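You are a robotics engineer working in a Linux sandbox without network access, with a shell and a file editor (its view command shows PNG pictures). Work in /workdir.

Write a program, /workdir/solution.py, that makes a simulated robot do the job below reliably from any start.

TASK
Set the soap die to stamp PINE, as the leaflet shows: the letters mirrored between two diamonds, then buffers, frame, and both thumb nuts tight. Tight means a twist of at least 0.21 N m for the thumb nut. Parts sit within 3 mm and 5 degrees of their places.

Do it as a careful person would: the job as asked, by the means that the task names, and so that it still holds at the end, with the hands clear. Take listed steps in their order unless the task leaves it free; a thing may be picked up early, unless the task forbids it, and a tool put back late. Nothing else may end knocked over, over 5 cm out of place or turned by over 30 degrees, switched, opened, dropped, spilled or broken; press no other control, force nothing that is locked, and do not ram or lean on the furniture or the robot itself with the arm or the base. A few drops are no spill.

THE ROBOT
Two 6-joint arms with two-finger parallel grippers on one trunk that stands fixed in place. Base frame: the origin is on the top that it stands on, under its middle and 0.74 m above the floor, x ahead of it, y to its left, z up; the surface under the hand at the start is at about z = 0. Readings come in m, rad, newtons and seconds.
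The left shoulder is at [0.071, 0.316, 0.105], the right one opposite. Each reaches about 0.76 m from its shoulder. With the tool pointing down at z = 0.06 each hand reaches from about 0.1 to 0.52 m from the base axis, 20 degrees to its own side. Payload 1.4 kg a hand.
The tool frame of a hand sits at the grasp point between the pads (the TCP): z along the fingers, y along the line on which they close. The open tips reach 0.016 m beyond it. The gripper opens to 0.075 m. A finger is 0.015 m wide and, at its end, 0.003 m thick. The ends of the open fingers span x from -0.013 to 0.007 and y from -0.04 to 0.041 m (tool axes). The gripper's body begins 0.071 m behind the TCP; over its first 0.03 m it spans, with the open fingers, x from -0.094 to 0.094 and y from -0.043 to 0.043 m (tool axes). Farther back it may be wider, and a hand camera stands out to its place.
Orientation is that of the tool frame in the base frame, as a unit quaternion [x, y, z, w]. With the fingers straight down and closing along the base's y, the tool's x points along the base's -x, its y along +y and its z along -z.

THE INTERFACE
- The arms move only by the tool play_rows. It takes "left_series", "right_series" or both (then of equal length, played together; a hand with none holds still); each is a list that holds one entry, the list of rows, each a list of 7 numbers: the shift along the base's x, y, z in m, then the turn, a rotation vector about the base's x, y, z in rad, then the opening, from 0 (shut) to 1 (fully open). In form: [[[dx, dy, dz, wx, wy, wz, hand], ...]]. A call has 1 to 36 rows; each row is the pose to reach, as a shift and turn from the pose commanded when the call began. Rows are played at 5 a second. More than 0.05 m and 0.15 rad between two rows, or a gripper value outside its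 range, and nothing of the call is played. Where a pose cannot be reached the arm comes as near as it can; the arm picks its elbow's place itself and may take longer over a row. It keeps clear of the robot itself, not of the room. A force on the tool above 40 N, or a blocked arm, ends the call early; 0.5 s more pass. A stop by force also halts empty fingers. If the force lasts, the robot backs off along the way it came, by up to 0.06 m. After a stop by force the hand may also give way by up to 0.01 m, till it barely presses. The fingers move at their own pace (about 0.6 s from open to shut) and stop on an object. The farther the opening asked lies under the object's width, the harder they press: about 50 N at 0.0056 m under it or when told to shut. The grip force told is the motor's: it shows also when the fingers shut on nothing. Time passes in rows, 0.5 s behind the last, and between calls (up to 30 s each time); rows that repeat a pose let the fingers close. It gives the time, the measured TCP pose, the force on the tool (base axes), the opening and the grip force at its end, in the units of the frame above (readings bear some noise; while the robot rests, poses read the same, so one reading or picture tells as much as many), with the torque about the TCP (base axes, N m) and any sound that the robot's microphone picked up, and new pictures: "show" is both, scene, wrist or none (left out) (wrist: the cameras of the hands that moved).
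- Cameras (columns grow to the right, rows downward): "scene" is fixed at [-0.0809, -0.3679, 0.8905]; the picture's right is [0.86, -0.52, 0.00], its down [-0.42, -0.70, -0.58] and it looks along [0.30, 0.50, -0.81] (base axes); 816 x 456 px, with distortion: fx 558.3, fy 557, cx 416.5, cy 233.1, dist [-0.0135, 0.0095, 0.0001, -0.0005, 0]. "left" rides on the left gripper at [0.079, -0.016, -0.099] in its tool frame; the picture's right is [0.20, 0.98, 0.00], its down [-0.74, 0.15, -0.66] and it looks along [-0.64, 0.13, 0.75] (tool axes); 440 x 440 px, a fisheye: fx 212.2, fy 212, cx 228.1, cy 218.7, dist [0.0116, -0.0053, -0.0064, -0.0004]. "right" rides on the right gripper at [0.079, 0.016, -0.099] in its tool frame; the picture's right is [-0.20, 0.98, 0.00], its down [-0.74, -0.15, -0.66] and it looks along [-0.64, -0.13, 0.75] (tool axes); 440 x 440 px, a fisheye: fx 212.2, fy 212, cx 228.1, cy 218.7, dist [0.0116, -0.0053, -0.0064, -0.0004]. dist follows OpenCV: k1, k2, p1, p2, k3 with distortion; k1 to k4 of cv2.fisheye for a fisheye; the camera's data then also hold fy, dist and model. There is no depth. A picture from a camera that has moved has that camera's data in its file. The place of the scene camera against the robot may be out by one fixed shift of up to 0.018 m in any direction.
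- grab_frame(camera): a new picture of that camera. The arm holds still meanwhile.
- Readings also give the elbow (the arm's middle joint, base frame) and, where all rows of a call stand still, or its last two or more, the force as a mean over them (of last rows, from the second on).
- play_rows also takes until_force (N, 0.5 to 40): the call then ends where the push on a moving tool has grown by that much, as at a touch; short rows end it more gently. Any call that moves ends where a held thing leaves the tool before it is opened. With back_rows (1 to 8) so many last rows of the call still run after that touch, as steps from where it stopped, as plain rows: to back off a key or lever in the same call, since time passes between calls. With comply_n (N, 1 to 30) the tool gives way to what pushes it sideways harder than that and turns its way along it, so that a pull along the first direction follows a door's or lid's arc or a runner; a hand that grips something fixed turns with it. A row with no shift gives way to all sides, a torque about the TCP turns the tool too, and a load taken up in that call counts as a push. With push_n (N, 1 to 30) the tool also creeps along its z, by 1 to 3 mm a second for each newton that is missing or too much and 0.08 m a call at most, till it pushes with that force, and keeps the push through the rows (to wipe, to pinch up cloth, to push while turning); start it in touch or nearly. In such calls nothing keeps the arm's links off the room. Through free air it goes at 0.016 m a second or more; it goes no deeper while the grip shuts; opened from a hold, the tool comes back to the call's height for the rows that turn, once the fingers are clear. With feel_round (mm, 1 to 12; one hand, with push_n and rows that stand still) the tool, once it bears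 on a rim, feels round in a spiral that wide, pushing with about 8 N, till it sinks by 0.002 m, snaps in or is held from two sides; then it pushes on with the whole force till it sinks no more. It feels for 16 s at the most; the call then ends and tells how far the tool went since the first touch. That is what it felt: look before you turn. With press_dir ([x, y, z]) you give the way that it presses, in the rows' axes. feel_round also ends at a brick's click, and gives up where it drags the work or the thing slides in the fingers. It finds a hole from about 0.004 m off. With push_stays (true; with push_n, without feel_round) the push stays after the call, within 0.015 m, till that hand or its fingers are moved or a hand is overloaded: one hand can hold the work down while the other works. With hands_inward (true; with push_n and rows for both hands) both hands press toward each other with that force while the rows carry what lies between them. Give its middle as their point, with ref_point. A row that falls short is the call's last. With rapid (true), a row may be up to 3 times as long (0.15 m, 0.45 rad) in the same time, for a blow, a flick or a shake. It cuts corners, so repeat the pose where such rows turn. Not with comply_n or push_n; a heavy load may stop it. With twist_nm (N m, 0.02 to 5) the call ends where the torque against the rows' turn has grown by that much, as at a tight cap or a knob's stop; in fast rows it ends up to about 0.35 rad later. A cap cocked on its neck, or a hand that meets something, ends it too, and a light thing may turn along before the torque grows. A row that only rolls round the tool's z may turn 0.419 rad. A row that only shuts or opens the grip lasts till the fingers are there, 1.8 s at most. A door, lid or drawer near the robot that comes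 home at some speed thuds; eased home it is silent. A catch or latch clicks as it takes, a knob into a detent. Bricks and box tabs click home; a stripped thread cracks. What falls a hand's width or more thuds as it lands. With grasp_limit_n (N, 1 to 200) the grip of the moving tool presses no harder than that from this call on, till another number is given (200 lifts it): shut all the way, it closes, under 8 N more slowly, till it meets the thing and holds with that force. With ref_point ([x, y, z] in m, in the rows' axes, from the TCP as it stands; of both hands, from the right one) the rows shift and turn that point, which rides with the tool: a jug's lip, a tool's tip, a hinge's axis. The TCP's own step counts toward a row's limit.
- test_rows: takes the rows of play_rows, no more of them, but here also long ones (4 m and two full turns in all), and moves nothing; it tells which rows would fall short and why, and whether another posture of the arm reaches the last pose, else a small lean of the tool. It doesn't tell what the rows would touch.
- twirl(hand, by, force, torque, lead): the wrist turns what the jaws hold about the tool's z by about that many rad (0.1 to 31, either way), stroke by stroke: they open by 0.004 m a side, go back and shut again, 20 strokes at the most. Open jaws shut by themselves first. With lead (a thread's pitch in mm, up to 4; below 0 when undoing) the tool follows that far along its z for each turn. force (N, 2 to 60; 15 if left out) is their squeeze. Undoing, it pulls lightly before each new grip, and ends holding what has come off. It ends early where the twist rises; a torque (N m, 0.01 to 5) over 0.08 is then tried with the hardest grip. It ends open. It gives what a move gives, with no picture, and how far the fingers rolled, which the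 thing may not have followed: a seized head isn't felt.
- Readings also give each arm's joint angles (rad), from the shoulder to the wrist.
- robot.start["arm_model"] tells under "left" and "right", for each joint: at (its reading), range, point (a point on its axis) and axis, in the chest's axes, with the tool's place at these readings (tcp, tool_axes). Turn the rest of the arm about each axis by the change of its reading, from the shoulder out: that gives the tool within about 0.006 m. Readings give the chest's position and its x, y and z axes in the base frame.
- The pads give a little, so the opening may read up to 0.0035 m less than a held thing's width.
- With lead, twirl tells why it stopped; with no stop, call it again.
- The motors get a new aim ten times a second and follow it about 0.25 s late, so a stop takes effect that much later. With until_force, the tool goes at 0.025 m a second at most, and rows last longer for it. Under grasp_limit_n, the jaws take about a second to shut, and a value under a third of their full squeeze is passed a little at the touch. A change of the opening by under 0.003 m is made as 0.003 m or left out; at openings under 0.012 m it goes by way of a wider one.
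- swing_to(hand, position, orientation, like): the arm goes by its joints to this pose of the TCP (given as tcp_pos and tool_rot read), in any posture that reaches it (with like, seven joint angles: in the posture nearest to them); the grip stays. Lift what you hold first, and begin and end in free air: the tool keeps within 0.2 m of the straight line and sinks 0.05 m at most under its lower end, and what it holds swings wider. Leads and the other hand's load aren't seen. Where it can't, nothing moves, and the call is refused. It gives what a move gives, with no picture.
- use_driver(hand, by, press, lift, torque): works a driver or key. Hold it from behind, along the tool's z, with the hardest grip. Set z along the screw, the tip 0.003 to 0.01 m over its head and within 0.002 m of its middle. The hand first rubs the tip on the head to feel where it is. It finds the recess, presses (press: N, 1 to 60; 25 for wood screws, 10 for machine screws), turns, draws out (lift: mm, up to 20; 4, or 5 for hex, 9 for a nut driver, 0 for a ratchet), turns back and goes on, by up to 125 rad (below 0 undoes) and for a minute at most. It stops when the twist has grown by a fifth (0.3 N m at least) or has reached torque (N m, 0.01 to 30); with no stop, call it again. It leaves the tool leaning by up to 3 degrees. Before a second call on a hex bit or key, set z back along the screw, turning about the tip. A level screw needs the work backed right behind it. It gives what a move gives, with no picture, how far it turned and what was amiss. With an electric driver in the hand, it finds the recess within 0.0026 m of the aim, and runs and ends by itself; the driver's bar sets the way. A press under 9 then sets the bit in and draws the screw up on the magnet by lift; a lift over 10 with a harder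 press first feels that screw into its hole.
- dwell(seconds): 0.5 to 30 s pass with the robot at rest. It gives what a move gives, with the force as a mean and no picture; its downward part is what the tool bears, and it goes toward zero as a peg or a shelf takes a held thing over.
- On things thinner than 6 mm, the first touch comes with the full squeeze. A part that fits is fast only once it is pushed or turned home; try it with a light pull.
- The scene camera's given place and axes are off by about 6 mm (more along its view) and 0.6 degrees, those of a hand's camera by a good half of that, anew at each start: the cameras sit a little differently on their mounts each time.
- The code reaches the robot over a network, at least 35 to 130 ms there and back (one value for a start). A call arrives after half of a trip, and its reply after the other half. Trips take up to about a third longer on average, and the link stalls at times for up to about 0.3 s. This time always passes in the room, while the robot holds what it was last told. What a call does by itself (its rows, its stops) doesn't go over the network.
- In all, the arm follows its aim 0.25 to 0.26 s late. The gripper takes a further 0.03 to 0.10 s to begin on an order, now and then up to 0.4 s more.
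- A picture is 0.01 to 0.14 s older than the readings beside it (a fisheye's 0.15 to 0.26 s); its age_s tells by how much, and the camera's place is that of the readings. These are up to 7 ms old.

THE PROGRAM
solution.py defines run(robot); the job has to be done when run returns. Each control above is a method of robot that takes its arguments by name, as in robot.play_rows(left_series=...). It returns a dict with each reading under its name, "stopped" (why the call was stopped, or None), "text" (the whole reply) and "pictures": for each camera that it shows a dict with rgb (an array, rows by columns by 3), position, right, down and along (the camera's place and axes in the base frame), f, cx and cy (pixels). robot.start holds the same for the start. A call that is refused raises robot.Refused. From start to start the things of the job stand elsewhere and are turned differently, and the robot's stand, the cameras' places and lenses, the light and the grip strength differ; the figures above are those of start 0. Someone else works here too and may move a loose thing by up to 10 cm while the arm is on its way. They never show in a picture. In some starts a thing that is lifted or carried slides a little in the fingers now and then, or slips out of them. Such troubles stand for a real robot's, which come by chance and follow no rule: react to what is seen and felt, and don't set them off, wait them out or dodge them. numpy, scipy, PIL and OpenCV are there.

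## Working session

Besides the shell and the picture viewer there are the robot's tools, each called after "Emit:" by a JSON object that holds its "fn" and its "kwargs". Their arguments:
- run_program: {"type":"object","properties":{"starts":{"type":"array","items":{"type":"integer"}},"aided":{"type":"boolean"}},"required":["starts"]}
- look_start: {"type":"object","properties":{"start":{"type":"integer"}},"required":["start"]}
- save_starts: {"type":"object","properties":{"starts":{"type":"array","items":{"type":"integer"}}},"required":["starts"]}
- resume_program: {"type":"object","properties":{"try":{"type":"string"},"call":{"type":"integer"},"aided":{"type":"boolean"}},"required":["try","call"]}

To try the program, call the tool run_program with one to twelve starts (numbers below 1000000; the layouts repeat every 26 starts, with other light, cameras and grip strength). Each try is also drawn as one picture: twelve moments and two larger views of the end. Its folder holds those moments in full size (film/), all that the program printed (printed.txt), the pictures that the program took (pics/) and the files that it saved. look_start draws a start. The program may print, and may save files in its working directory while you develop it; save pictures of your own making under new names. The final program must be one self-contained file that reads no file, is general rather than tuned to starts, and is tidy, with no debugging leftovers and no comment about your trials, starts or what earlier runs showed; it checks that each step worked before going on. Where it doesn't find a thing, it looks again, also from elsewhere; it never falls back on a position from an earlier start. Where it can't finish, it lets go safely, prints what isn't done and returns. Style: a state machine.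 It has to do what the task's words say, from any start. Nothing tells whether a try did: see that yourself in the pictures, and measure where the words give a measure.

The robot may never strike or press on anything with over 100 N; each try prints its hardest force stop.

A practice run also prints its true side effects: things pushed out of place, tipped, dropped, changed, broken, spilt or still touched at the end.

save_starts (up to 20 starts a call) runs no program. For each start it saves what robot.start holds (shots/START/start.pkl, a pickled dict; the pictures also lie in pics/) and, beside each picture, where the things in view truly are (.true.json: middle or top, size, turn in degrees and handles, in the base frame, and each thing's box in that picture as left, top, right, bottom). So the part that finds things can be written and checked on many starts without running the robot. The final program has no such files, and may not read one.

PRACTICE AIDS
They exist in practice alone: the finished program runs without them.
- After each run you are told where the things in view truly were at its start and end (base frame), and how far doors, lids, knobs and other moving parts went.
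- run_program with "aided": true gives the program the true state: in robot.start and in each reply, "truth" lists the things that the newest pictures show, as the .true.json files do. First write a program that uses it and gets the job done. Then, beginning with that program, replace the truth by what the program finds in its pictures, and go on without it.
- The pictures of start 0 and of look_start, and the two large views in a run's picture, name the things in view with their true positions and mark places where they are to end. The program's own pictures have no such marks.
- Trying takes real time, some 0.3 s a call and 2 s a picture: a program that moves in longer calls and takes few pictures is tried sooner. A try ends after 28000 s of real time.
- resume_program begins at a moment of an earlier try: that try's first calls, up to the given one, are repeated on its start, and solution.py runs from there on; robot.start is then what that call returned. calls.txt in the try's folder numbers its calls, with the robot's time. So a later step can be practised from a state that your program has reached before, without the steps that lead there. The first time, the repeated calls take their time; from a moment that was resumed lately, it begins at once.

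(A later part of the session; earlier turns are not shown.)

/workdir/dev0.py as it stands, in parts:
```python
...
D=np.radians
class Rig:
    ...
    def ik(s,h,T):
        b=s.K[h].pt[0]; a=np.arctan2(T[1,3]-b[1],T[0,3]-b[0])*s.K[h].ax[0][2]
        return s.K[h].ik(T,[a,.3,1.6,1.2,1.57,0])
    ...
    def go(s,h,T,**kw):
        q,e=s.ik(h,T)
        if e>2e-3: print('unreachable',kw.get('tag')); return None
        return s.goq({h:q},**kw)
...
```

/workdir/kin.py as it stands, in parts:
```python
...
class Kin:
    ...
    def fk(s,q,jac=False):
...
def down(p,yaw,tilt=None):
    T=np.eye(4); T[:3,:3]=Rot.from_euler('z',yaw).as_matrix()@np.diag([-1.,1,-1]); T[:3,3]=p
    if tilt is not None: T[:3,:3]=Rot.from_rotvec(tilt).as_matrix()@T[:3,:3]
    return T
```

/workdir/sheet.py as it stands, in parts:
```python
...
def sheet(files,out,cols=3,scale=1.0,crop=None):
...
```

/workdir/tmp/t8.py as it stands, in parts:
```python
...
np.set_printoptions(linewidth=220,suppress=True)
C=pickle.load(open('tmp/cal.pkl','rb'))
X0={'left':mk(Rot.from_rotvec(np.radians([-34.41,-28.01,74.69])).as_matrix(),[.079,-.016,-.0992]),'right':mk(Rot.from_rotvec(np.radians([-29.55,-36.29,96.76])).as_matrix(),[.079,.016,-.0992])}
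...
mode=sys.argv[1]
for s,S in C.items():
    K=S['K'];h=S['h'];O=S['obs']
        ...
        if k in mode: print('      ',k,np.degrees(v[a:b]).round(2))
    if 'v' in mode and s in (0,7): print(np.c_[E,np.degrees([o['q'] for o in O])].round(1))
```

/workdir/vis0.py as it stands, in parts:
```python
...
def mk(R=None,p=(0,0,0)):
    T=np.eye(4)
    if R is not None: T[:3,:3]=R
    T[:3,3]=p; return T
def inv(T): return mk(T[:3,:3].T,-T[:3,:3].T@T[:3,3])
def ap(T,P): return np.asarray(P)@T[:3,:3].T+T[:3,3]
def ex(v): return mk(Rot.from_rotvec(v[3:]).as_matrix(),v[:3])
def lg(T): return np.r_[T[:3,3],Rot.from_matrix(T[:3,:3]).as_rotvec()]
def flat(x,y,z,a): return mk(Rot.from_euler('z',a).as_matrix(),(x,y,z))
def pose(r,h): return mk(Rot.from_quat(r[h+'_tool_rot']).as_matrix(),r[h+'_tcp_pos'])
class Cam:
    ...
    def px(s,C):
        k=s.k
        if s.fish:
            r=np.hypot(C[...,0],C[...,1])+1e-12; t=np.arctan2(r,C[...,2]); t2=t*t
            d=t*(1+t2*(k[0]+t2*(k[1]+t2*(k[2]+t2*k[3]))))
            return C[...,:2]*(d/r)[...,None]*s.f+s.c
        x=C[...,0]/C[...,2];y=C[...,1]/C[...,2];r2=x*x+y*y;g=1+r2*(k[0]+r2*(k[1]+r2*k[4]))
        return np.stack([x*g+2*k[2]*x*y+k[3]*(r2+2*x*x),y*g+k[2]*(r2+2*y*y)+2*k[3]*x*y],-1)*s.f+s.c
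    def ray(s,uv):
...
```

```bash
cd /workdir; export OMP_NUM_THREADS=1 OPENBLAS_NUM_THREADS=1; sed -i 's/s in (0,7)/s in (16,)/; s/^for s,S in C.items():/for s,S in C.items():\n    if len(sys.argv)>2 and s!=int(sys.argv[2]): continue/' tmp/t8.py; python3 tmp/t8.py cgbv 16
```

```text
16 right rms [0.7  0.49 0.53 0.7  0.44 0.11] d [ 0.9 -3.  -2.7 -0.6  1.8 -5.5] X [-2.6 -3.7  7.1] [ 0.07 -0.02 -0.01] z -1.6
       g [ 0.    0.32  0.84  1.06  1.72 -2.29]
       b [0.22 0.15 0.02 0.03 0.13 0.03]
[[  2.3   1.1   0.2   0.7   1.1   0.  -13.8  -9.  113.9  73.1  92.4  81.9]
 [ -0.3  -0.2  -0.4   0.6   0.    0.1   5.1   6.6 109.4  64.6  86.1  52. ]
 [  0.1   0.3  -0.3   0.4  -0.2  -0.1   3.8   3.4 108.6  67.4  96.1  12.9]
 [  0.2   0.2   0.4   0.3   0.1  -0.2  19.8  21.8  88.5  77.3  87.8 -13.6]
 [ -1.4   0.   -0.    0.1  -0.4  -0.2  15.6   8.6 106.1  75.3  93.2 -74.9]
 [  0.2   0.2   0.6   0.2   0.   -0.1  23.7  20.9  84.1  80.4  85.7 -15.7]
 [ -0.   -0.4   0.5   0.4  -0.3  -0.2   6.5  14.  101.5  71.   86.8  19.6]
 [ -0.2  -0.5   0.4   0.2  -0.4   0.   10.7  13.9  96.3  74.1  88.6  60.5]
 [  0.2   1.3   0.2   0.2  -0.1   0.1  -5.8   1.7 105.7  77.1  95.6  96.1]
 [ -2.2  -0.7  -0.1   0.   -0.9   0.1  13.1   9.3  98.3  70.7  84.1  70.2]
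 [  0.2  -0.6   0.3   0.1  -0.5   0.1  20.7  11.2  96.1  67.5  85.7  31.7]
 [  0.1   0.8   1.1   0.2   0.   -0.1  13.2  10.8  95.7  74.9  95.3 -20.6]
 [ -0.5  -0.4  -0.7   0.8   0.2  -0.1  19.9  10.4 104.   71.4  85.2 -69.9]
 [  0.8   0.1  -0.2   1.1   0.2   0.    1.1   1.6 111.2  63.1  85.4 -43.2]
 [ -0.1  -0.6   0.4  -0.1  -0.3   0.   23.1  16.1  95.3  66.   93.   24.1]
 [ -0.2  -0.9  -0.3  -0.2  -0.3  -0.   18.3   8.3 106.6  65.5  94.   66.4]
 [  0.7   0.5   0.5   0.8   0.4   0.   -3.8  -6.4 115.2  70.1  87.7  98.3]
 [  0.6   0.1  -0.4   0.6   0.1   0.2  -0.8   2.3 109.9  63.   88.8  45.3]
 [ -0.2  -0.4  -1.   -0.   -0.2  -0.1  20.3  15.1  99.   71.2  91.9  19.8]
 [ -0.4  -0.2   0.4   0.1  -0.1   0.1  25.9  12.6  98.7  68.6  88.1 -15. ]
 [ -0.7   0.1  -0.4   0.7  -0.2  -0.1   9.1  -0.7 113.3  65.8  91.  -75.8]
 [  0.1  -0.1  -0.9  -0.2  -0.   -0.1  25.5  13.4  98.3  70.6  92.1  -7. ]
 [  0.2   0.3   0.1   0.8  -0.2  -0.2   0.7  15.1  92.6  79.   88.9  -1. ]
 [  0.2   0.6  -0.5   0.    0.    0.2   8.8  -4.6 114.3  65.2  95.4  56.8]
 [  0.    0.1   0.1  -0.6  -0.7  -0.1  61.8  32.8  71.5  67.4  90.3   0.4]
 [ -0.7   0.2   0.5  -1.2  -0.3   0.1  65.8  29.4  73.8  72.1  90.2 -40.2]
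 [  0.9   0.3  -0.4  -1.3  -0.2   0.1  66.   25.6  86.   60.8  90.7 -83.1]
 [  0.6  -0.1  -0.9  -1.   -0.2   0.1  63.2  25.7  83.4  61.2  90.7 -41.1]
 [  0.2  -0.5   0.5  -0.7  -0.7  -0.1  60.8  35.8  64.5  71.3  90.3  -0.3]
 [  0.7   0.2   0.3  -0.2  -0.8  -0.   57.4  24.9  84.3  60.9  89.5  40.5]
 [ -0.    0.3   0.5  -0.9  -0.5  -0.2  52.8  29.3  74.8  71.2  89.6  83.3]
 [  0.   -0.   -0.8  -0.6  -0.7   0.   58.1  29.4  76.1  68.4  89.5  41.1]
 [ -0.4  -0.4   0.7  -0.7  -0.7  -0.2  57.2  36.2  61.8  78.3  89.7   0.2]
 [  0.2   0.3  -0.3  -1.   -0.5   0.   67.9  26.5  83.2  60.6  90.6 -40.3]
 [ -0.2   0.5   0.2  -1.4   0.1   0.   63.8  25.2  81.1  71.6  90.5 -83.2]
 [ -0.5   0.5  -1.   -1.5  -0.3   0.1  68.7  29.7  73.2  70.1  90.4 -41.1]]
```

```bash
cd /workdir; cat > tmp/t9.py <<'E'
import sys; sys.path.insert(0,'/workdir')
from dev0 import *
np.set_printoptions(linewidth=220,suppress=True)
C=pickle.load(open('tmp/cal.pkl','rb'))
X0={'left':mk(Rot.from_rotvec(np.radians([-34.41,-28.01,74.69])).as_matrix(),[.079,-.016,-.0992]),'right':mk(Rot.from_rotvec(np.radians([-29.55,-36.29,96.76])).as_matrix(),[.079,.016,-.0992])}
def links(K,q):
    T,J,P=K.fk(q,True); A=J[3:].T
    pts=[((P[1]+P[2])/2,1.4,1),((P[2]+P[3])/2,1.0,2),(P[4],.45,3),(P[5]*.6+T[:3,3]*.4,.75,5)]
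    Mo=np.array([sum(m*np.cross(p-P[i],[0,0,-9.81]) for p,m,k in pts if k>=i) for i in range(6)])
    return A,P,Mo
def feats(K,o,mode):
    q=o['qq'];A,P,Mo=links(K,q); F=[]  # (name, axis, point, value, sigma)
    for i in range(6):
        if 'g' in mode and i in (1,2,3): F.append((f'g{i}',A[i],P[i],A[i]@Mo[i],.02))
        if 'b' in mode: F.append((f'b{i}',A[i],P[i],np.tanh((o['q']-o['qc'])[i]/.002),.004))
        if 'l' in mode: F.append((f'l{i}',A[i],P[i],q[i]-[0,.3,1.6,1.2,1.57,0][i],.03))
    if 't' in mode: F+= [('tx',np.array([1.,0,0]),P[0],1,.03),('ty',np.array([0,1.,0]),P[0],1,.03)]
    if 'w' in mode:
        for i in range(1,6):
            u=np.cross(A[i],A[i-1]) if i in(1,4,5) else (P[i]-P[i-1]); u=u/np.linalg.norm(u); F.append((f'w{i}',u,P[i],1,.02))
            if i in (2,3): F.append((f'v{i}',np.cross(u,A[i]),P[i],1,.02))
    return F
for mode in sys.argv[1:]:
  print('==',mode)
  for s,S in C.items():
    K=S['K'];h=S['h'];O=S['obs']
    for o in O:
        o['qq']=K.ik(o['c'].T@inv(X0[h]),o['q'])[0]; o['F']=feats(K,o,mode)
        o['B']=np.array([np.r_[np.cross(p,a),a]*val for _,a,p,val,_ in o['F']]).reshape(-1,6)
    sig=np.array([f[4] for f in O[0]['F']]); n=19+len(sig)
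    def res(v):
        out=[v[:6]/.1,v[6:9]/.004,v[9:12]/.008,v[15:16]/.002,v[16:18]/.0004,v[18:19]/.005,v[19:]/sig]
        for o in O:
            W=S['Td']@flat(v[12],v[13],v[15],v[14]) if o['kind']=='die' else S['Tt']@flat(v[16],v[17],0,v[18])
            Tc=ex(v[19:]@o['B'])@K.fk(o['qq']+v[:6])@X0[h]@ex(v[6:12]); tcp=ap(Tc@inv(X0[h]),np.zeros(3)); E=W@inv(o['T'])@inv(Tc)
            out.append(np.r_[(ap(E,tcp)-tcp)/.0005,lg(E)[3:]/.004])
        return np.concatenate(out)
    v=np.zeros(n); m=6*len(O)
    for it in range(8):
        f=res(v)
        if it<2: J=np.stack([(res(v+1e-6*np.eye(n)[i])-f)/1e-6 for i in range(n)],1)
        w=np.ones(len(f)); e=np.sqrt((f[-m:].reshape(-1,6)**2).mean(1))
        if it>=2: w[-m:]=np.repeat(1/(1+(e/3)**2),6)
        v-=np.linalg.solve(J.T@(J*w[:,None]),J.T@(w*f))
    E=res(v)[-m:].reshape(-1,6)*[.5,.5,.5,.229,.229,.229]; ok=e<5
    print(s,h[0],(~ok).sum(),'rms',np.sqrt((E[ok]**2).mean(0)).round(2),'d',np.degrees(v[:6]).round(1),'X',(v[6:9]*1e3).round(1),np.degrees(v[9:12]).round(1),'z',round(v[15]*1e3,1))
    print('      ',' '.join(f'{f[0]}={np.degrees(x):.2f}' for f,x in zip(O[0]['F'],v[19:]) if f[0] not in('b1','b2','b3','b5')))
E
export OMP_NUM_THREADS=1 OPENBLAS_NUM_THREADS=1; python3 tmp/t9.py gbt > tmp/o1 &  python3 tmp/t9.py gbtwl > tmp/o2; wait; cat tmp/o1 tmp/o2
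```

```text
== gbt
0 l 2 rms [0.5  0.61 0.49 0.19 0.38 0.11] d [-1.2  2.6 -2.3  0.  -1.2  7.9] X [-0.9 -1.5 -4.1] [-0.2  0.2  0.2] z 1.8
       b0=0.23 g1=-0.09 g2=0.35 g3=1.23 b4=0.10 tx=-0.29 ty=-2.12
7 r 1 rms [0.54 0.46 0.44 0.22 0.35 0.1 ] d [-0.5  0.6 -2.6  0.9 -0.2 -0.3] X [-2.2  1.7  1. ] [-0.2  0.   0.1] z 3.7
       b0=0.23 g1=0.08 g2=0.56 g3=0.60 b4=0.09 tx=-0.41 ty=-1.63
9 l 0 rms [0.63 0.48 0.52 0.21 0.44 0.12] d [-0.1  0.9 -1.  -1.1 -0.4 -3. ] X [  1.3   1.8 -13.1] [-0.6  0.3  0.3] z 3.4
       b0=0.18 g1=0.01 g2=0.39 g3=0.96 b4=0.09 tx=-0.59 ty=-1.82
14 r 2 rms [0.44 0.4  0.45 0.21 0.18 0.1 ] d [ 1.6 -0.1 -3.2 -3.2  1.  -4.2] X [-0.5  0.5  2.5] [-0.3  0.3  0.3] z 3.9
       b0=0.18 g1=0.14 g2=0.78 g3=0.60 b4=0.08 tx=0.08 ty=-1.87
16 r 0 rms [0.6  0.55 0.49 0.23 0.34 0.1 ] d [ 0.1  1.6 -1.3 -0.3  0.7 -5.9] X [-3.  -1.4  4.3] [-0.3  0.1  0.2] z 2.9
       b0=0.23 g1=-0.02 g2=0.32 g3=0.76 b4=0.10 tx=-0.53 ty=-2.10
24 l 1 rms [0.52 0.71 0.3  0.19 0.26 0.13] d [ 0.8  3.2 -1.4  1.4  0.3  0.3] X [-0.6  1.8  1.3] [-0.3  0.3  0.3] z 0.9
       b0=0.28 g1=-0.18 g2=0.08 g3=0.76 b4=0.04 tx=-0.15 ty=-1.09
== gbtwl
0 l 2 rms [0.73 0.57 0.94 0.21 0.36 0.15] d [-2.5  7.3 -3.8  1.2 -2.3  8. ] X [-1.  -1.4 -3.9] [-0.1  0.3  0.2] z 1.7
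       b0=0.17 l0=-0.41 g1=-0.74 l1=3.66 g2=0.60 l2=-0.47 g3=1.05 l3=-0.59 b4=0.06 l4=-1.36 l5=0.08 tx=-0.24 ty=-2.27 w1=-0.78 w2=-0.97 v2=0.24 w3=0.70 v3=0.10 w4=-0.27 w5=-1.22
7 r 1 rms [0.48 0.33 0.39 0.19 0.35 0.13] d [-0.1 -2.  -1.6 -0.5 -0.3 -0.1] X [-2.2  1.8  1.1] [-0.2  0.   0.1] z 3.0
       b0=0.19 l0=-0.53 g1=0.41 l1=-2.09 g2=0.45 l2=-0.05 g3=0.86 l3=0.12 b4=0.08 l4=-0.19 l5=0.04 tx=-0.30 ty=-1.51 w1=-0.61 w2=-0.17 v2=0.04 w3=0.45 v3=0.07 w4=-0.30 w5=1.29
9 l 0 rms [0.62 0.4  0.53 0.21 0.43 0.12] d [-0.8  1.4 -0.9 -0.3 -0.5 -3.1] X [  1.4   1.5 -12.8] [-0.5  0.3  0.3] z 3.5
       b0=0.18 l0=0.12 g1=-0.01 l1=0.03 g2=0.29 l2=-0.09 g3=0.74 l3=-0.47 b4=0.07 l4=-0.44 l5=-0.01 tx=-0.61 ty=-1.99 w1=-0.35 w2=-0.77 v2=0.37 w3=0.25 v3=0.44 w4=-0.28 w5=-0.72
14 r 2 rms [0.4  0.37 0.44 0.2  0.17 0.08] d [ 2.1 -2.2 -0.4 -3.7  1.3 -4.4] X [-0.5  0.7  2.4] [-0.3  0.4  0.3] z 3.2
       b0=0.17 l0=-0.27 g1=0.46 l1=-2.76 g2=0.21 l2=-0.36 g3=1.16 l3=0.02 b4=0.06 l4=-0.74 l5=0.05 tx=0.09 ty=-1.85 w1=0.07 w2=0.07 v2=-0.27 w3=-0.00 v3=-0.32 w4=-0.09 w5=0.14
16 r 0 rms [0.51 0.33 0.39 0.19 0.33 0.15] d [ 0.6 -2.4 -0.7 -2.2  0.7 -5.7] X [-2.9 -1.   4. ] [-0.4  0.1  0.2] z 2.5
       b0=0.18 l0=-0.72 g1=0.52 l1=-2.84 g2=0.36 l2=0.13 g3=1.08 l3=0.69 b4=0.07 l4=-0.21 l5=0.05 tx=-0.16 ty=-1.90 w1=-0.89 w2=0.06 v2=-0.12 w3=0.38 v3=0.05 w4=-0.12 w5=1.70
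24 l 1 rms [0.48 0.38 0.33 0.19 0.22 0.14] d [-0.7  3.3 -3.5  0.2  0.6  0.5] X [-0.7  4.6 -0.8] [-0.3  0.3  0.3] z 1.7
       b0=0.15 l0=-1.30 g1=-0.18 l1=0.50 g2=0.68 l2=0.24 g3=0.75 l3=1.13 b4=0.02 l4=-0.44 l5=0.23 tx=-0.25 ty=-1.22 w1=-0.09 w2=-0.63 v2=-0.05 w3=-0.23 v3=-0.14 w4=0.13 w5=0.77
```

```bash
cd /workdir; python3 - <<'E'
s=open('tmp/t9.py').read()
s=s.replace("    if 'w' in mode:\n","""    tcp=K.fk(q)[:3,3]
    if 'p' in mode: F+= [('px',np.array([1.,0,0]),tcp,1,.03),('py',np.array([0,1.,0]),tcp,1,.03)]
    if 'z' in mode: F+= [('Z',np.array([1e-6,0,0]),np.array([0,-1e6,0])/57.3e-3*57.3e-3,1/17.45,.1)]
    if 'f' in mode:
        for i in (0,4,5):
            m=Mo[i]-A[i]*(A[i]@Mo[i]); F.append((f'f{i}',m/np.linalg.norm(m),P[i],np.linalg.norm(m),.02))
    if 'w' in mode:
""")
open('tmp/t9.py','w').write(s)
E
export OMP_NUM_THREADS=1 OPENBLAS_NUM_THREADS=1; python3 tmp/t9.py gbpz > tmp/o1 &  python3 tmp/t9.py gbtpzf > tmp/o2; wait; cat tmp/o1 tmp/o2
```

```text
== gbpz
0 l 2 rms [0.88 0.74 1.62 0.21 0.41 0.11] d [-1.3  2.8  0.1  3.1 -1.2  7.8] X [-0.9 -0.9 -4.6] [-0.1  0.2  0.2] z 0.2
       b0=0.22 g1=-0.23 g2=-0.83 g3=2.39 b4=0.11 px=-0.15 py=-2.24 Z=-6.92
7 r 1 rms [0.54 0.51 0.54 0.2  0.34 0.1 ] d [-0.5  0.6 -3.6  1.2 -0.4 -0.4] X [-2.1  1.2  1.4] [-0.2  0.   0.1] z 0.9
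       b0=0.23 g1=0.08 g2=0.73 g3=0.53 b4=0.09 px=-0.62 py=-1.63 Z=3.49
9 l 0 rms [0.6  0.45 0.54 0.2  0.43 0.12] d [-0.1  0.6 -1.4  0.3 -0.2 -2.9] X [  1.3   2.4 -13.5] [-0.5  0.3  0.3] z 0.0
       b0=0.17 g1=-0.01 g2=0.24 g3=0.93 b4=0.09 px=-0.77 py=-1.75 Z=-1.35
14 r 2 rms [0.49 0.44 0.79 0.22 0.17 0.1 ] d [ 1.6  0.5 -2.  -2.1  0.6 -4.4] X [-0.5  1.7  1.3] [-0.2  0.4  0.3] z -2.7
       b0=0.19 g1=0.03 g2=0.26 g3=1.15 b4=0.07 px=-0.22 py=-1.95 Z=-4.55
16 r 0 rms [0.68 0.61 0.57 0.22 0.33 0.1 ] d [ 0.2  1.3 -3.1  0.3  0.6 -6. ] X [-2.9 -2.1  5. ] [-0.3  0.1  0.2] z -1.4
       b0=0.24 g1=0.01 g2=0.63 g3=0.57 b4=0.10 px=-0.65 py=-2.02 Z=2.89
24 l 1 rms [0.52 0.64 0.37 0.2  0.27 0.12] d [ 0.7  3.1 -1.4  3.1  0.2  0.3] X [-0.6  3.4 -0.5] [-0.3  0.3  0.2] z -0.3
       b0=0.27 g1=-0.21 g2=-0.25 g3=0.92 b4=0.03 px=-0.06 py=-1.14 Z=-6.03
== gbtpzf
0 l 2 rms [1.88 1.16 2.46 0.22 0.43 0.12] d [-1.3  3.6 -0.1  1.1 -1.3  7.6] X [-0.8 -1.6 -4.3] [-0.1  0.2  0.2] z -0.1
       b0=0.22 g1=0.43 g2=-0.40 g3=1.80 b4=0.09 tx=0.08 ty=-1.87 px=-0.18 py=-0.35 Z=-7.12 f0=-0.62 f4=0.45 f5=1.08
7 r 1 rms [0.53 0.44 0.39 0.19 0.34 0.1 ] d [-0.6 -0.2 -1.1  0.6 -0.4 -0.3] X [-2.3  0.9  1.6] [-0.1 -0.   0.1] z 1.9
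       b0=0.23 g1=-0.36 g2=0.36 g3=0.80 b4=0.07 tx=-0.20 ty=-1.45 px=-0.38 py=-0.32 Z=0.91 f0=0.44 f4=-0.74 f5=1.29
9 l 0 rms [0.62 0.43 0.45 0.2  0.44 0.12] d [-0.1  1.4 -0.6 -0.8 -0.3 -2.9] X [  1.3   2.1 -13.4] [-0.5  0.3  0.3] z -0.0
       b0=0.18 g1=0.26 g2=0.19 g3=1.07 b4=0.08 tx=0.05 ty=-1.19 px=-0.77 py=-0.57 Z=-2.07 f0=-0.29 f4=-0.31 f5=0.65
14 r 2 rms [0.43 0.39 0.39 0.21 0.17 0.1 ] d [ 1.6  0.9 -2.  -2.7  0.7 -4.4] X [-0.5  1.6  1.1] [-0.1  0.3  0.3] z 1.6
       b0=0.18 g1=0.16 g2=0.40 g3=0.39 b4=0.06 tx=0.20 ty=-1.68 px=-0.31 py=-0.34 Z=-3.53 f0=-0.11 f4=0.85 f5=1.13
16 r 0 rms [0.63 0.51 0.42 0.2  0.34 0.1 ] d [ 0.1  0.1  0.2  0.1  0.5 -5.7] X [-3.  -1.7  4.3] [-0.1  0.1  0.2] z 0.7
       b0=0.23 g1=-0.71 g2=0.11 g3=0.50 b4=0.08 tx=-0.24 ty=-1.80 px=-0.37 py=-0.44 Z=-0.81 f0=0.72 f4=-0.03 f5=1.49
24 l 1 rms [0.54 0.65 0.37 0.21 0.28 0.12] d [ 0.7  3.7 -1.3  3.2  0.2  0.2] X [-0.6  3.7 -0.9] [-0.3  0.3  0.3] z -0.6
       b0=0.27 g1=-0.10 g2=-0.27 g3=0.64 b4=0.02 tx=0.11 ty=-0.42 px=-0.08 py=-0.73 Z=-7.08 f0=-0.14 f4=0.91 f5=0.39
```

```bash
cd /workdir
cat > tmp/t10.py <<'E'
import sys; sys.path.insert(0,'/workdir')
from dev0 import *; from sheet import sheet
np.set_printoptions(linewidth=220,suppress=True)
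X0={'left':mk(Rot.from_rotvec(np.radians([-34.41,-28.01,74.69])).as_matrix(),[.079,-.016,-.0992]),'right':mk(Rot.from_rotvec(np.radians([-29.55,-36.29,96.76])).as_matrix(),[.079,.016,-.0992])}
def tips(c,g,h):
    out=[]
    for sg in (-1,1):
        Xi=inv(X0[h]); u=c.px(ap(Xi,np.array([.005,sg*.039,.016]))); d=u-c.px(ap(Xi,np.array([.005,sg*.043,-.004]))); d/=np.linalg.norm(d)
        x0,y0=int(u[0])-22,int(u[1])-18; w=cv2.resize(g[y0:y0+48,x0:x0+44].astype(np.float32),None,fx=8,fy=8,interpolation=cv2.INTER_CUBIC)
        lo,hi=np.percentile(w,5),np.percentile(w,55); m=(w<(lo+hi)/2).astype(np.uint8); n,lab,st,_=cv2.connectedComponentsWithStats(m); m=lab==1+np.argmax(st[1:,4])
        y,x=np.nonzero(m); P=np.c_[(x+.5)/8-.5+x0,(y+.5)/8-.5+y0]; s=P@d; out.append(P[s>s.max()-2].mean(0))
    return np.array(out)
Xc={0:[-.9,-1.5,-4.1,-.2,.2,.2],7:[-2.2,1.7,1,-.2,0,.1],9:[1.3,1.8,-13.1,-.6,.3,.3],14:[-.5,.5,2.5,-.3,.3,.3],16:[-3,-1.4,4.3,-.3,.1,.2],24:[-.6,1.8,1.3,-.3,.3,.3]}
ims=[]
for s in Xc:
    L=pickle.load(open(f'runs/006_start{s}/log.pkl','rb')); hh=[l for l in L if l[0]=='Td'][0][1]
    for h in ('left','right'):
        cs=[Cam(l[3]['pictures'][h]) for l in L if l[0] in('s0','s1','s2','start')]; g=np.max([c.rgb[...,1] for c in cs],0); c=cs[0]
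        uv=tips(c,g,h); R=c.ray(uv)@X0[h][:3,:3].T
        A=np.c_[-R[0],R[1]]; t=np.linalg.lstsq(A,[0,.078,0],rcond=None)[0]; mid=(R[0]*t[0]+R[1]*t[1])/2
        o=f'{s} {h} {uv.round(1).ravel()} mid+X0 {np.round((mid+X0[h][:3,3])*1e3,1)} misfit {np.round((A@t-[0,.078,0])*1e3,2)}'
        if h==hh:
            X=X0[h]@ex(np.r_[np.array(Xc[s][:3])*1e-3,D(Xc[s][3:])]); o+=f' with calibrated X {np.round(ap(X,mid@X0[h][:3,:3])*1e3,1)}'
        print(o)
    if s in (0,7):
        for tg in ('die0','die1','die2'): ims.append([l for l in L if l[0]==tg][0][3]['pictures'][hh]['rgb'][150:380,70:400])
sheet(ims,'tmp/s.png',3,1.8)
E
python3 tmp/t10.py
```

```text
0 left [172.2 182.3 282.6 201.4] mid+X0 [ 0.7  1.  20.5] misfit [-0.07 -0.   -0.04] with calibrated X [ 4.  -0.  18.1]
0 right [168.9 198.9 288.4 177.3] mid+X0 [ 9.1  0.6 12.2] misfit [ 0.53 -0.    0.33]
7 left [163.  181.7 280.1 202. ] mid+X0 [ 4.6 -3.8 13.5] misfit [-0.26 -0.   -0.17]
7 right [174.  198.2 289.7 178. ] mid+X0 [ 6.1  2.3 16.3] misfit [ 0.2  -0.    0.12] with calibrated X [ 4.2 -0.3 15.7]
9 left [169.3 181.7 278.  199.7] mid+X0 [-0.7 -1.6 23.3] misfit [ 0.24 -0.    0.16] with calibrated X [ 5.6 -0.7 11.4]
9 right [168.2 200.2 281.1 180.3] mid+X0 [ 4.3 -3.2 18. ] misfit [ 0.19 -0.    0.12]
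14 left [172.8 184.7 287.7 204.9] mid+X0 [ 3.1  2.6 14.1] misfit [-0.27 -0.   -0.18]
14 right [169.4 200.2 286.  178.8] mid+X0 [ 6.7 -0.5 14.4] misfit [ 0.69 -0.01  0.44] with calibrated X [ 4.1 -0.8 15.6]
16 left [176.2 181.9 284.7 201.3] mid+X0 [ 0.2  3.3 22.4] misfit [-0.39 -0.   -0.25]
16 right [173.4 202.5 292.4 182.2] mid+X0 [ 5.9  2.8 11.4] misfit [ 0.17 -0.    0.11] with calibrated X [ 4.1 -0.3 15.2]
24 left [168.5 177.1 285.3 197.4] mid+X0 [ 7.6 -0.7 15.4] misfit [-0.03 -0.   -0.02] with calibrated X [ 4.9  0.  14.8]
24 right [170.5 196.6 288.5 175.8] mid+X0 [ 9.   1.2 14.6] misfit [ 0.18 -0.    0.11]
```

```bash
cd /workdir
cat > solution.py <<'E'
import sys; sys.path.insert(0,'/workdir')
from dev0 import *
np.set_printoptions(linewidth=200,suppress=True)
LAG=D(np.array([.25,.7,.6,.45,.35,.3]))
def run(robot):
    g=Rig(robot); rng=np.random.default_rng(1); h='left'; K=g.K[h]
    def play(qs,**kw):
        T0=K.fk(g.qc[h]); rows=[]
        for q in qs:
            T=K.fk(q); rows.append([float(x) for x in [*(T[:3,3]-T0[:3,3]),*Rot.from_matrix(T[:3,:3]@T0[:3,:3].T).as_rotvec(),g.op[h]]])
        g.qc[h]=np.array(qs[-1]); g.r=robot.play_rows(left_series=[rows],**kw); return g.r
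    def err(q):
        P=pose(g.r,h); T=K.fk(q); return np.r_[(P[:3,3]-T[:3,3])*1e3,np.degrees(lg(P@inv(T))[3:])]
    base=down([.3,.2,.09],D(-80)); g.go(h,base,show=None)
    S=np.array([1,1,1,1,1,1])
    pats={'comp':None,'dA':[2.0,-2.0,1.75,-1.5,1.3,-1.1,.9,-.7,.5,0],'dB':[1.7,1.7,-1.5,-1.5,1.3,1.3,-1.15,-1.15,1,1,-.85,-.85,.7,.7,0],
      'dC':[3,-3,2.7,-2.5,2.3,-2.1,1.9,-1.7,1.5,-1.3,1.1,-.9,.7,0],'dD':[1.5,-1.5,1.4,-1.3,1.2,-1.1,1,-.9,.8,-.7,.6,0]}
    out={}
    for name,pat in pats.items():
        E=[]
        for k in range(10):
            T=base.copy(); T[:3,3]+=rng.uniform(-1,1,3)*(.01 if k%2 else .003); q=g.ik(h,T)[0]; q0=g.q(h)
            if pat is None:
                s=np.clip((q-q0)/D(.15),-1,1); play([q0+(q-q0)*f+s*LAG for f in (.33,.66,1,1,1)]+[q])
            else: play([(q+q0)/2,q]+[q+a*LAG*S for a in pat])
            E.append(np.r_[err(q),np.degrees(g.q(h)-q)])
        E=np.array(E); print(name,'mean',E.mean(0).round(2),'\n    sd',E.std(0).round(2))
    T=down([.2,.2,.035],D(-80)); g.go(h,down([.2,.2,.09],D(-80)),show=None); g.go(h,T,show=None,op=0)
    r=robot.play_rows(left_series=[[[0,0,-.003*k,0,0,0,0] for k in range(1,13)]],until_force=5)
    f=open('texts.txt','w'); print(r['text'],file=f)
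    print('touch',r['stopped'],r['left_tcp_pos'],r['left_ft_force'])
    r=robot.play_rows(left_series=[[[0,0,0,0,0,0,0]]*3]); print('hold',r['left_tcp_pos'],r['left_ft_force'])
    r=robot.play_rows(left_series=[[[0,0,.03,0,0,0,0]]*3]); print('up30',r['left_tcp_pos'],r['left_ft_force'])
    r=robot.test_rows(left_series=[[[0,0,.03,0,0,0,0],[0,0,.5,0,0,0,0]]]); print(r,file=f)
    r=robot.test_rows(left_series=[[[-.05,.04,.0,0,0,0,0],[-.1,.08,0,0,0,0,0],[-.12,.1,0,0,0,1.3,0]]]); print(r,file=f)
    r=robot.swing_to(hand=h,position=[.2,.2,.06],orientation=[float(x) for x in Rot.from_matrix(T[:3,:3]).as_quat()]); print('swing',r['left_tcp_pos'],r['time_s']); print(r['text'],file=f)
    r=robot.grab_frame(camera='left'); print(list(r),file=f); f.close()
E
```

```text
(no output)
```

Emit:
{"fn": "run_program", "kwargs": {"starts": [24]}}

```text
start 24: the program crashed; ended at 93 s after 32 calls; force stops 0; side effects: none; picture: runs/007_start24/film.png
truly, at the start (base frame, m): letter n type block middle [0.19, 0.476, 0.019], turned -67.0 degrees; diamond type block middle [0.209, 0.423, 0.019], turned -72.0 degrees; letter p type block middle [0.228, 0.371, 0.019], turned 108.0 degrees; letter e type block middle [0.267, 0.445, 0.019], turned -74.0 degrees; letter i type block middle [0.287, 0.392, 0.019], turned -69.0 degrees; diamond type block middle [0.345, 0.413, 0.019], turned -66.0 degrees; die frame middle [0.372, -0.195, 0.017], turned -101.0 degrees; rubber buffer middle [0.26, -0.063, 0.014], turned -90.0 degrees; rubber buffer middle [0.26, -0.119, 0.014], turned -90.0 degrees; thumb nut middle [0.245, -0.211, 0.016], turned 71.0 degrees; thumb nut middle [0.182, -0.157, 0.008], turned 77.0 degrees; frame rest middle [0.372,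 -0.195, 0.007], turned -101.0 degrees; letter l type block middle [0.248, 0.497, 0.019], turned -68.0 degrees; letter t type block middle [0.306, 0.519, 0.019], turned 111.0 degrees; type tray middle [0.267, 0.445, 0.006], turned -70.0 degrees; letter h type block middle [0.326, 0.466, 0.019], turned -73.0 degrees
truly, at the end (base frame, m): letter n type block middle [0.19, 0.476, 0.019], turned -67.0 degrees; diamond type block middle [0.209, 0.423, 0.019], turned -72.0 degrees; letter p type block middle [0.228, 0.371, 0.019], turned 108.0 degrees; letter e type block middle [0.267, 0.445, 0.019], turned -74.0 degrees; letter i type block middle [0.287, 0.392, 0.019], turned -69.0 degrees; diamond type block middle [0.345, 0.413, 0.019], turned -66.0 degrees; die frame middle [0.372, -0.195, 0.017], turned -101.0 degrees; rubber buffer middle [0.26, -0.063, 0.014], turned -90.0 degrees; rubber buffer middle [0.26, -0.119, 0.014], turned -90.0 degrees; thumb nut middle [0.245, -0.211, 0.016], turned 71.0 degrees; thumb nut middle [0.182, -0.157, 0.008], turned 77.0 degrees; frame rest middle [0.372, -0.195, 0.007], turned -101.0 degrees; peg board middle [0.26, -0.147, 0.008], turned -90.0 degrees; type tray middle [0.267, 0.445, 0.006], turned -70.0 degrees; letter h type block middle [0.326, 0.466, 0.019], turned -73.0 degrees; herb soap bar middle [0.65, -0.37, 0.018], turned -82.0 degrees
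comp mean [-0.5   0.07 -0.63  0.04  0.17 -0.03  0.    0.04  0.14 -0.01  0.01 -0.  ] 
    sd [0.83 0.65 0.56 0.09 0.13 0.14 0.07 0.17 0.19 0.14 0.   0.14]
dA mean [-0.14  0.11 -0.4   0.15  0.2   0.04 -0.01  0.18 -0.08  0.14  0.03  0.02] 
    sd [0.68 0.58 0.48 0.1  0.12 0.15 0.07 0.17 0.2  0.13 0.07 0.16]
dB mean [ 0.09 -0.11 -0.21  0.18  0.11  0.01  0.08  0.16 -0.05  0.05  0.11  0.09] 
    sd [0.71 0.77 0.63 0.1  0.12 0.16 0.12 0.09 0.21 0.11 0.07 0.16]
Traceback (most recent call last):
  File "solution.py", line 25, in run
    else: play([(q+q0)/2,q]+[q+a*LAG*S for a in pat])
          ~~~~^^^^^^^^^^^^^^^^^^^^^^^^^^^^^^^^^^^^^^^
  File "solution.py", line 11, in play
    g.qc[h]=np.array(qs[-1]); g.r=robot.play_rows(left_series=[rows],**kw); return g.r
                                  ~~~~~~~~~~~~~~~^^^^^^^^^^^^^^^^^^^^^^^^^
Refused: row 4 steps farther than a row can; nothing moved
```

```bash
cd /workdir; ls; cat solution.py; wc -l *.py
```

```text
__pycache__
dev0.py
edge0.py
glyph0.py
kin.py
pics
runs
sheet.py
shots
solution.py
start0
tmp
vis0.py
import sys; sys.path.insert(0,'/workdir')
from dev0 import *
np.set_printoptions(linewidth=200,suppress=True)
LAG=D(np.array([.25,.7,.6,.45,.35,.3]))
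def run(robot):
    g=Rig(robot); rng=np.random.default_rng(1); h='left'; K=g.K[h]
    def play(qs,**kw):
        T0=K.fk(g.qc[h]); rows=[]
        for q in qs:
            T=K.fk(q); rows.append([float(x) for x in [*(T[:3,3]-T0[:3,3]),*Rot.from_matrix(T[:3,:3]@T0[:3,:3].T).as_rotvec(),g.op[h]]])
        g.qc[h]=np.array(qs[-1]); g.r=robot.play_rows(left_series=[rows],**kw); return g.r
    def err(q):
        P=pose(g.r,h); T=K.fk(q); return np.r_[(P[:3,3]-T[:3,3])*1e3,np.degrees(lg(P@inv(T))[3:])]
    base=down([.3,.2,.09],D(-80)); g.go(h,base,show=None)
    S=np.array([1,1,1,1,1,1])
    pats={'comp':None,'dA':[2.0,-2.0,1.75,-1.5,1.3,-1.1,.9,-.7,.5,0],'dB':[1.7,1.7,-1.5,-1.5,1.3,1.3,-1.15,-1.15,1,1,-.85,-.85,.7,.7,0],
      'dC':[3,-3,2.7,-2.5,2.3,-2.1,1.9,-1.7,1.5,-1.3,1.1,-.9,.7,0],'dD':[1.5,-1.5,1.4,-1.3,1.2,-1.1,1,-.9,.8,-.7,.6,0]}
    out={}
    for name,pat in pats.items():
        E=[]
        for k in range(10):
            T=base.copy(); T[:3,3]+=rng.uniform(-1,1,3)*(.01 if k%2 else .003); q=g.ik(h,T)[0]; q0=g.q(h)
            if pat is None:
                s=np.clip((q-q0)/D(.15),-1,1); play([q0+(q-q0)*f+s*LAG for f in (.33,.66,1,1,1)]+[q])
            else: play([(q+q0)/2,q]+[q+a*LAG*S for a in pat])
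            E.append(np.r_[err(q),np.degrees(g.q(h)-q)])
        E=np.array(E); print(name,'mean',E.mean(0).round(2),'\n    sd',E.std(0).round(2))
    T=down([.2,.2,.035],D(-80)); g.go(h,down([.2,.2,.09],D(-80)),show=None); g.go(h,T,show=None,op=0)
    r=robot.play_rows(left_series=[[[0,0,-.003*k,0,0,0,0] for k in range(1,13)]],until_force=5)
    f=open('texts.txt','w'); print(r['text'],file=f)
    print('touch',r['stopped'],r['left_tcp_pos'],r['left_ft_force'])
    r=robot.play_rows(left_series=[[[0,0,0,0,0,0,0]]*3]); print('hold',r['left_tcp_pos'],r['left_ft_force'])
    r=robot.play_rows(left_series=[[[0,0,.03,0,0,0,0]]*3]); print('up30',r['left_tcp_pos'],r['left_ft_force'])
    r=robot.test_rows(left_series=[[[0,0,.03,0,0,0,0],[0,0,.5,0,0,0,0]]]); print(r,file=f)
    r=robot.test_rows(left_series=[[[-.05,.04,.0,0,0,0,0],[-.1,.08,0,0,0,0,0],[-.12,.1,0,0,0,1.3,0]]]); print(r,file=f)
    r=robot.swing_to(hand=h,position=[.2,.2,.06],orientation=[float(x) for x in Rot.from_matrix(T[:3,:3]).as_quat()]); print('swing',r['left_tcp_pos'],r['time_s']); print(r['text'],file=f)
    r=robot.grab_frame(camera='left'); print(list(r),file=f); f.close()
   42 dev0.py
   70 edge0.py
   47 glyph0.py
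   31 kin.py
   14 sheet.py
   37 solution.py
   42 vis0.py
  283 total
```

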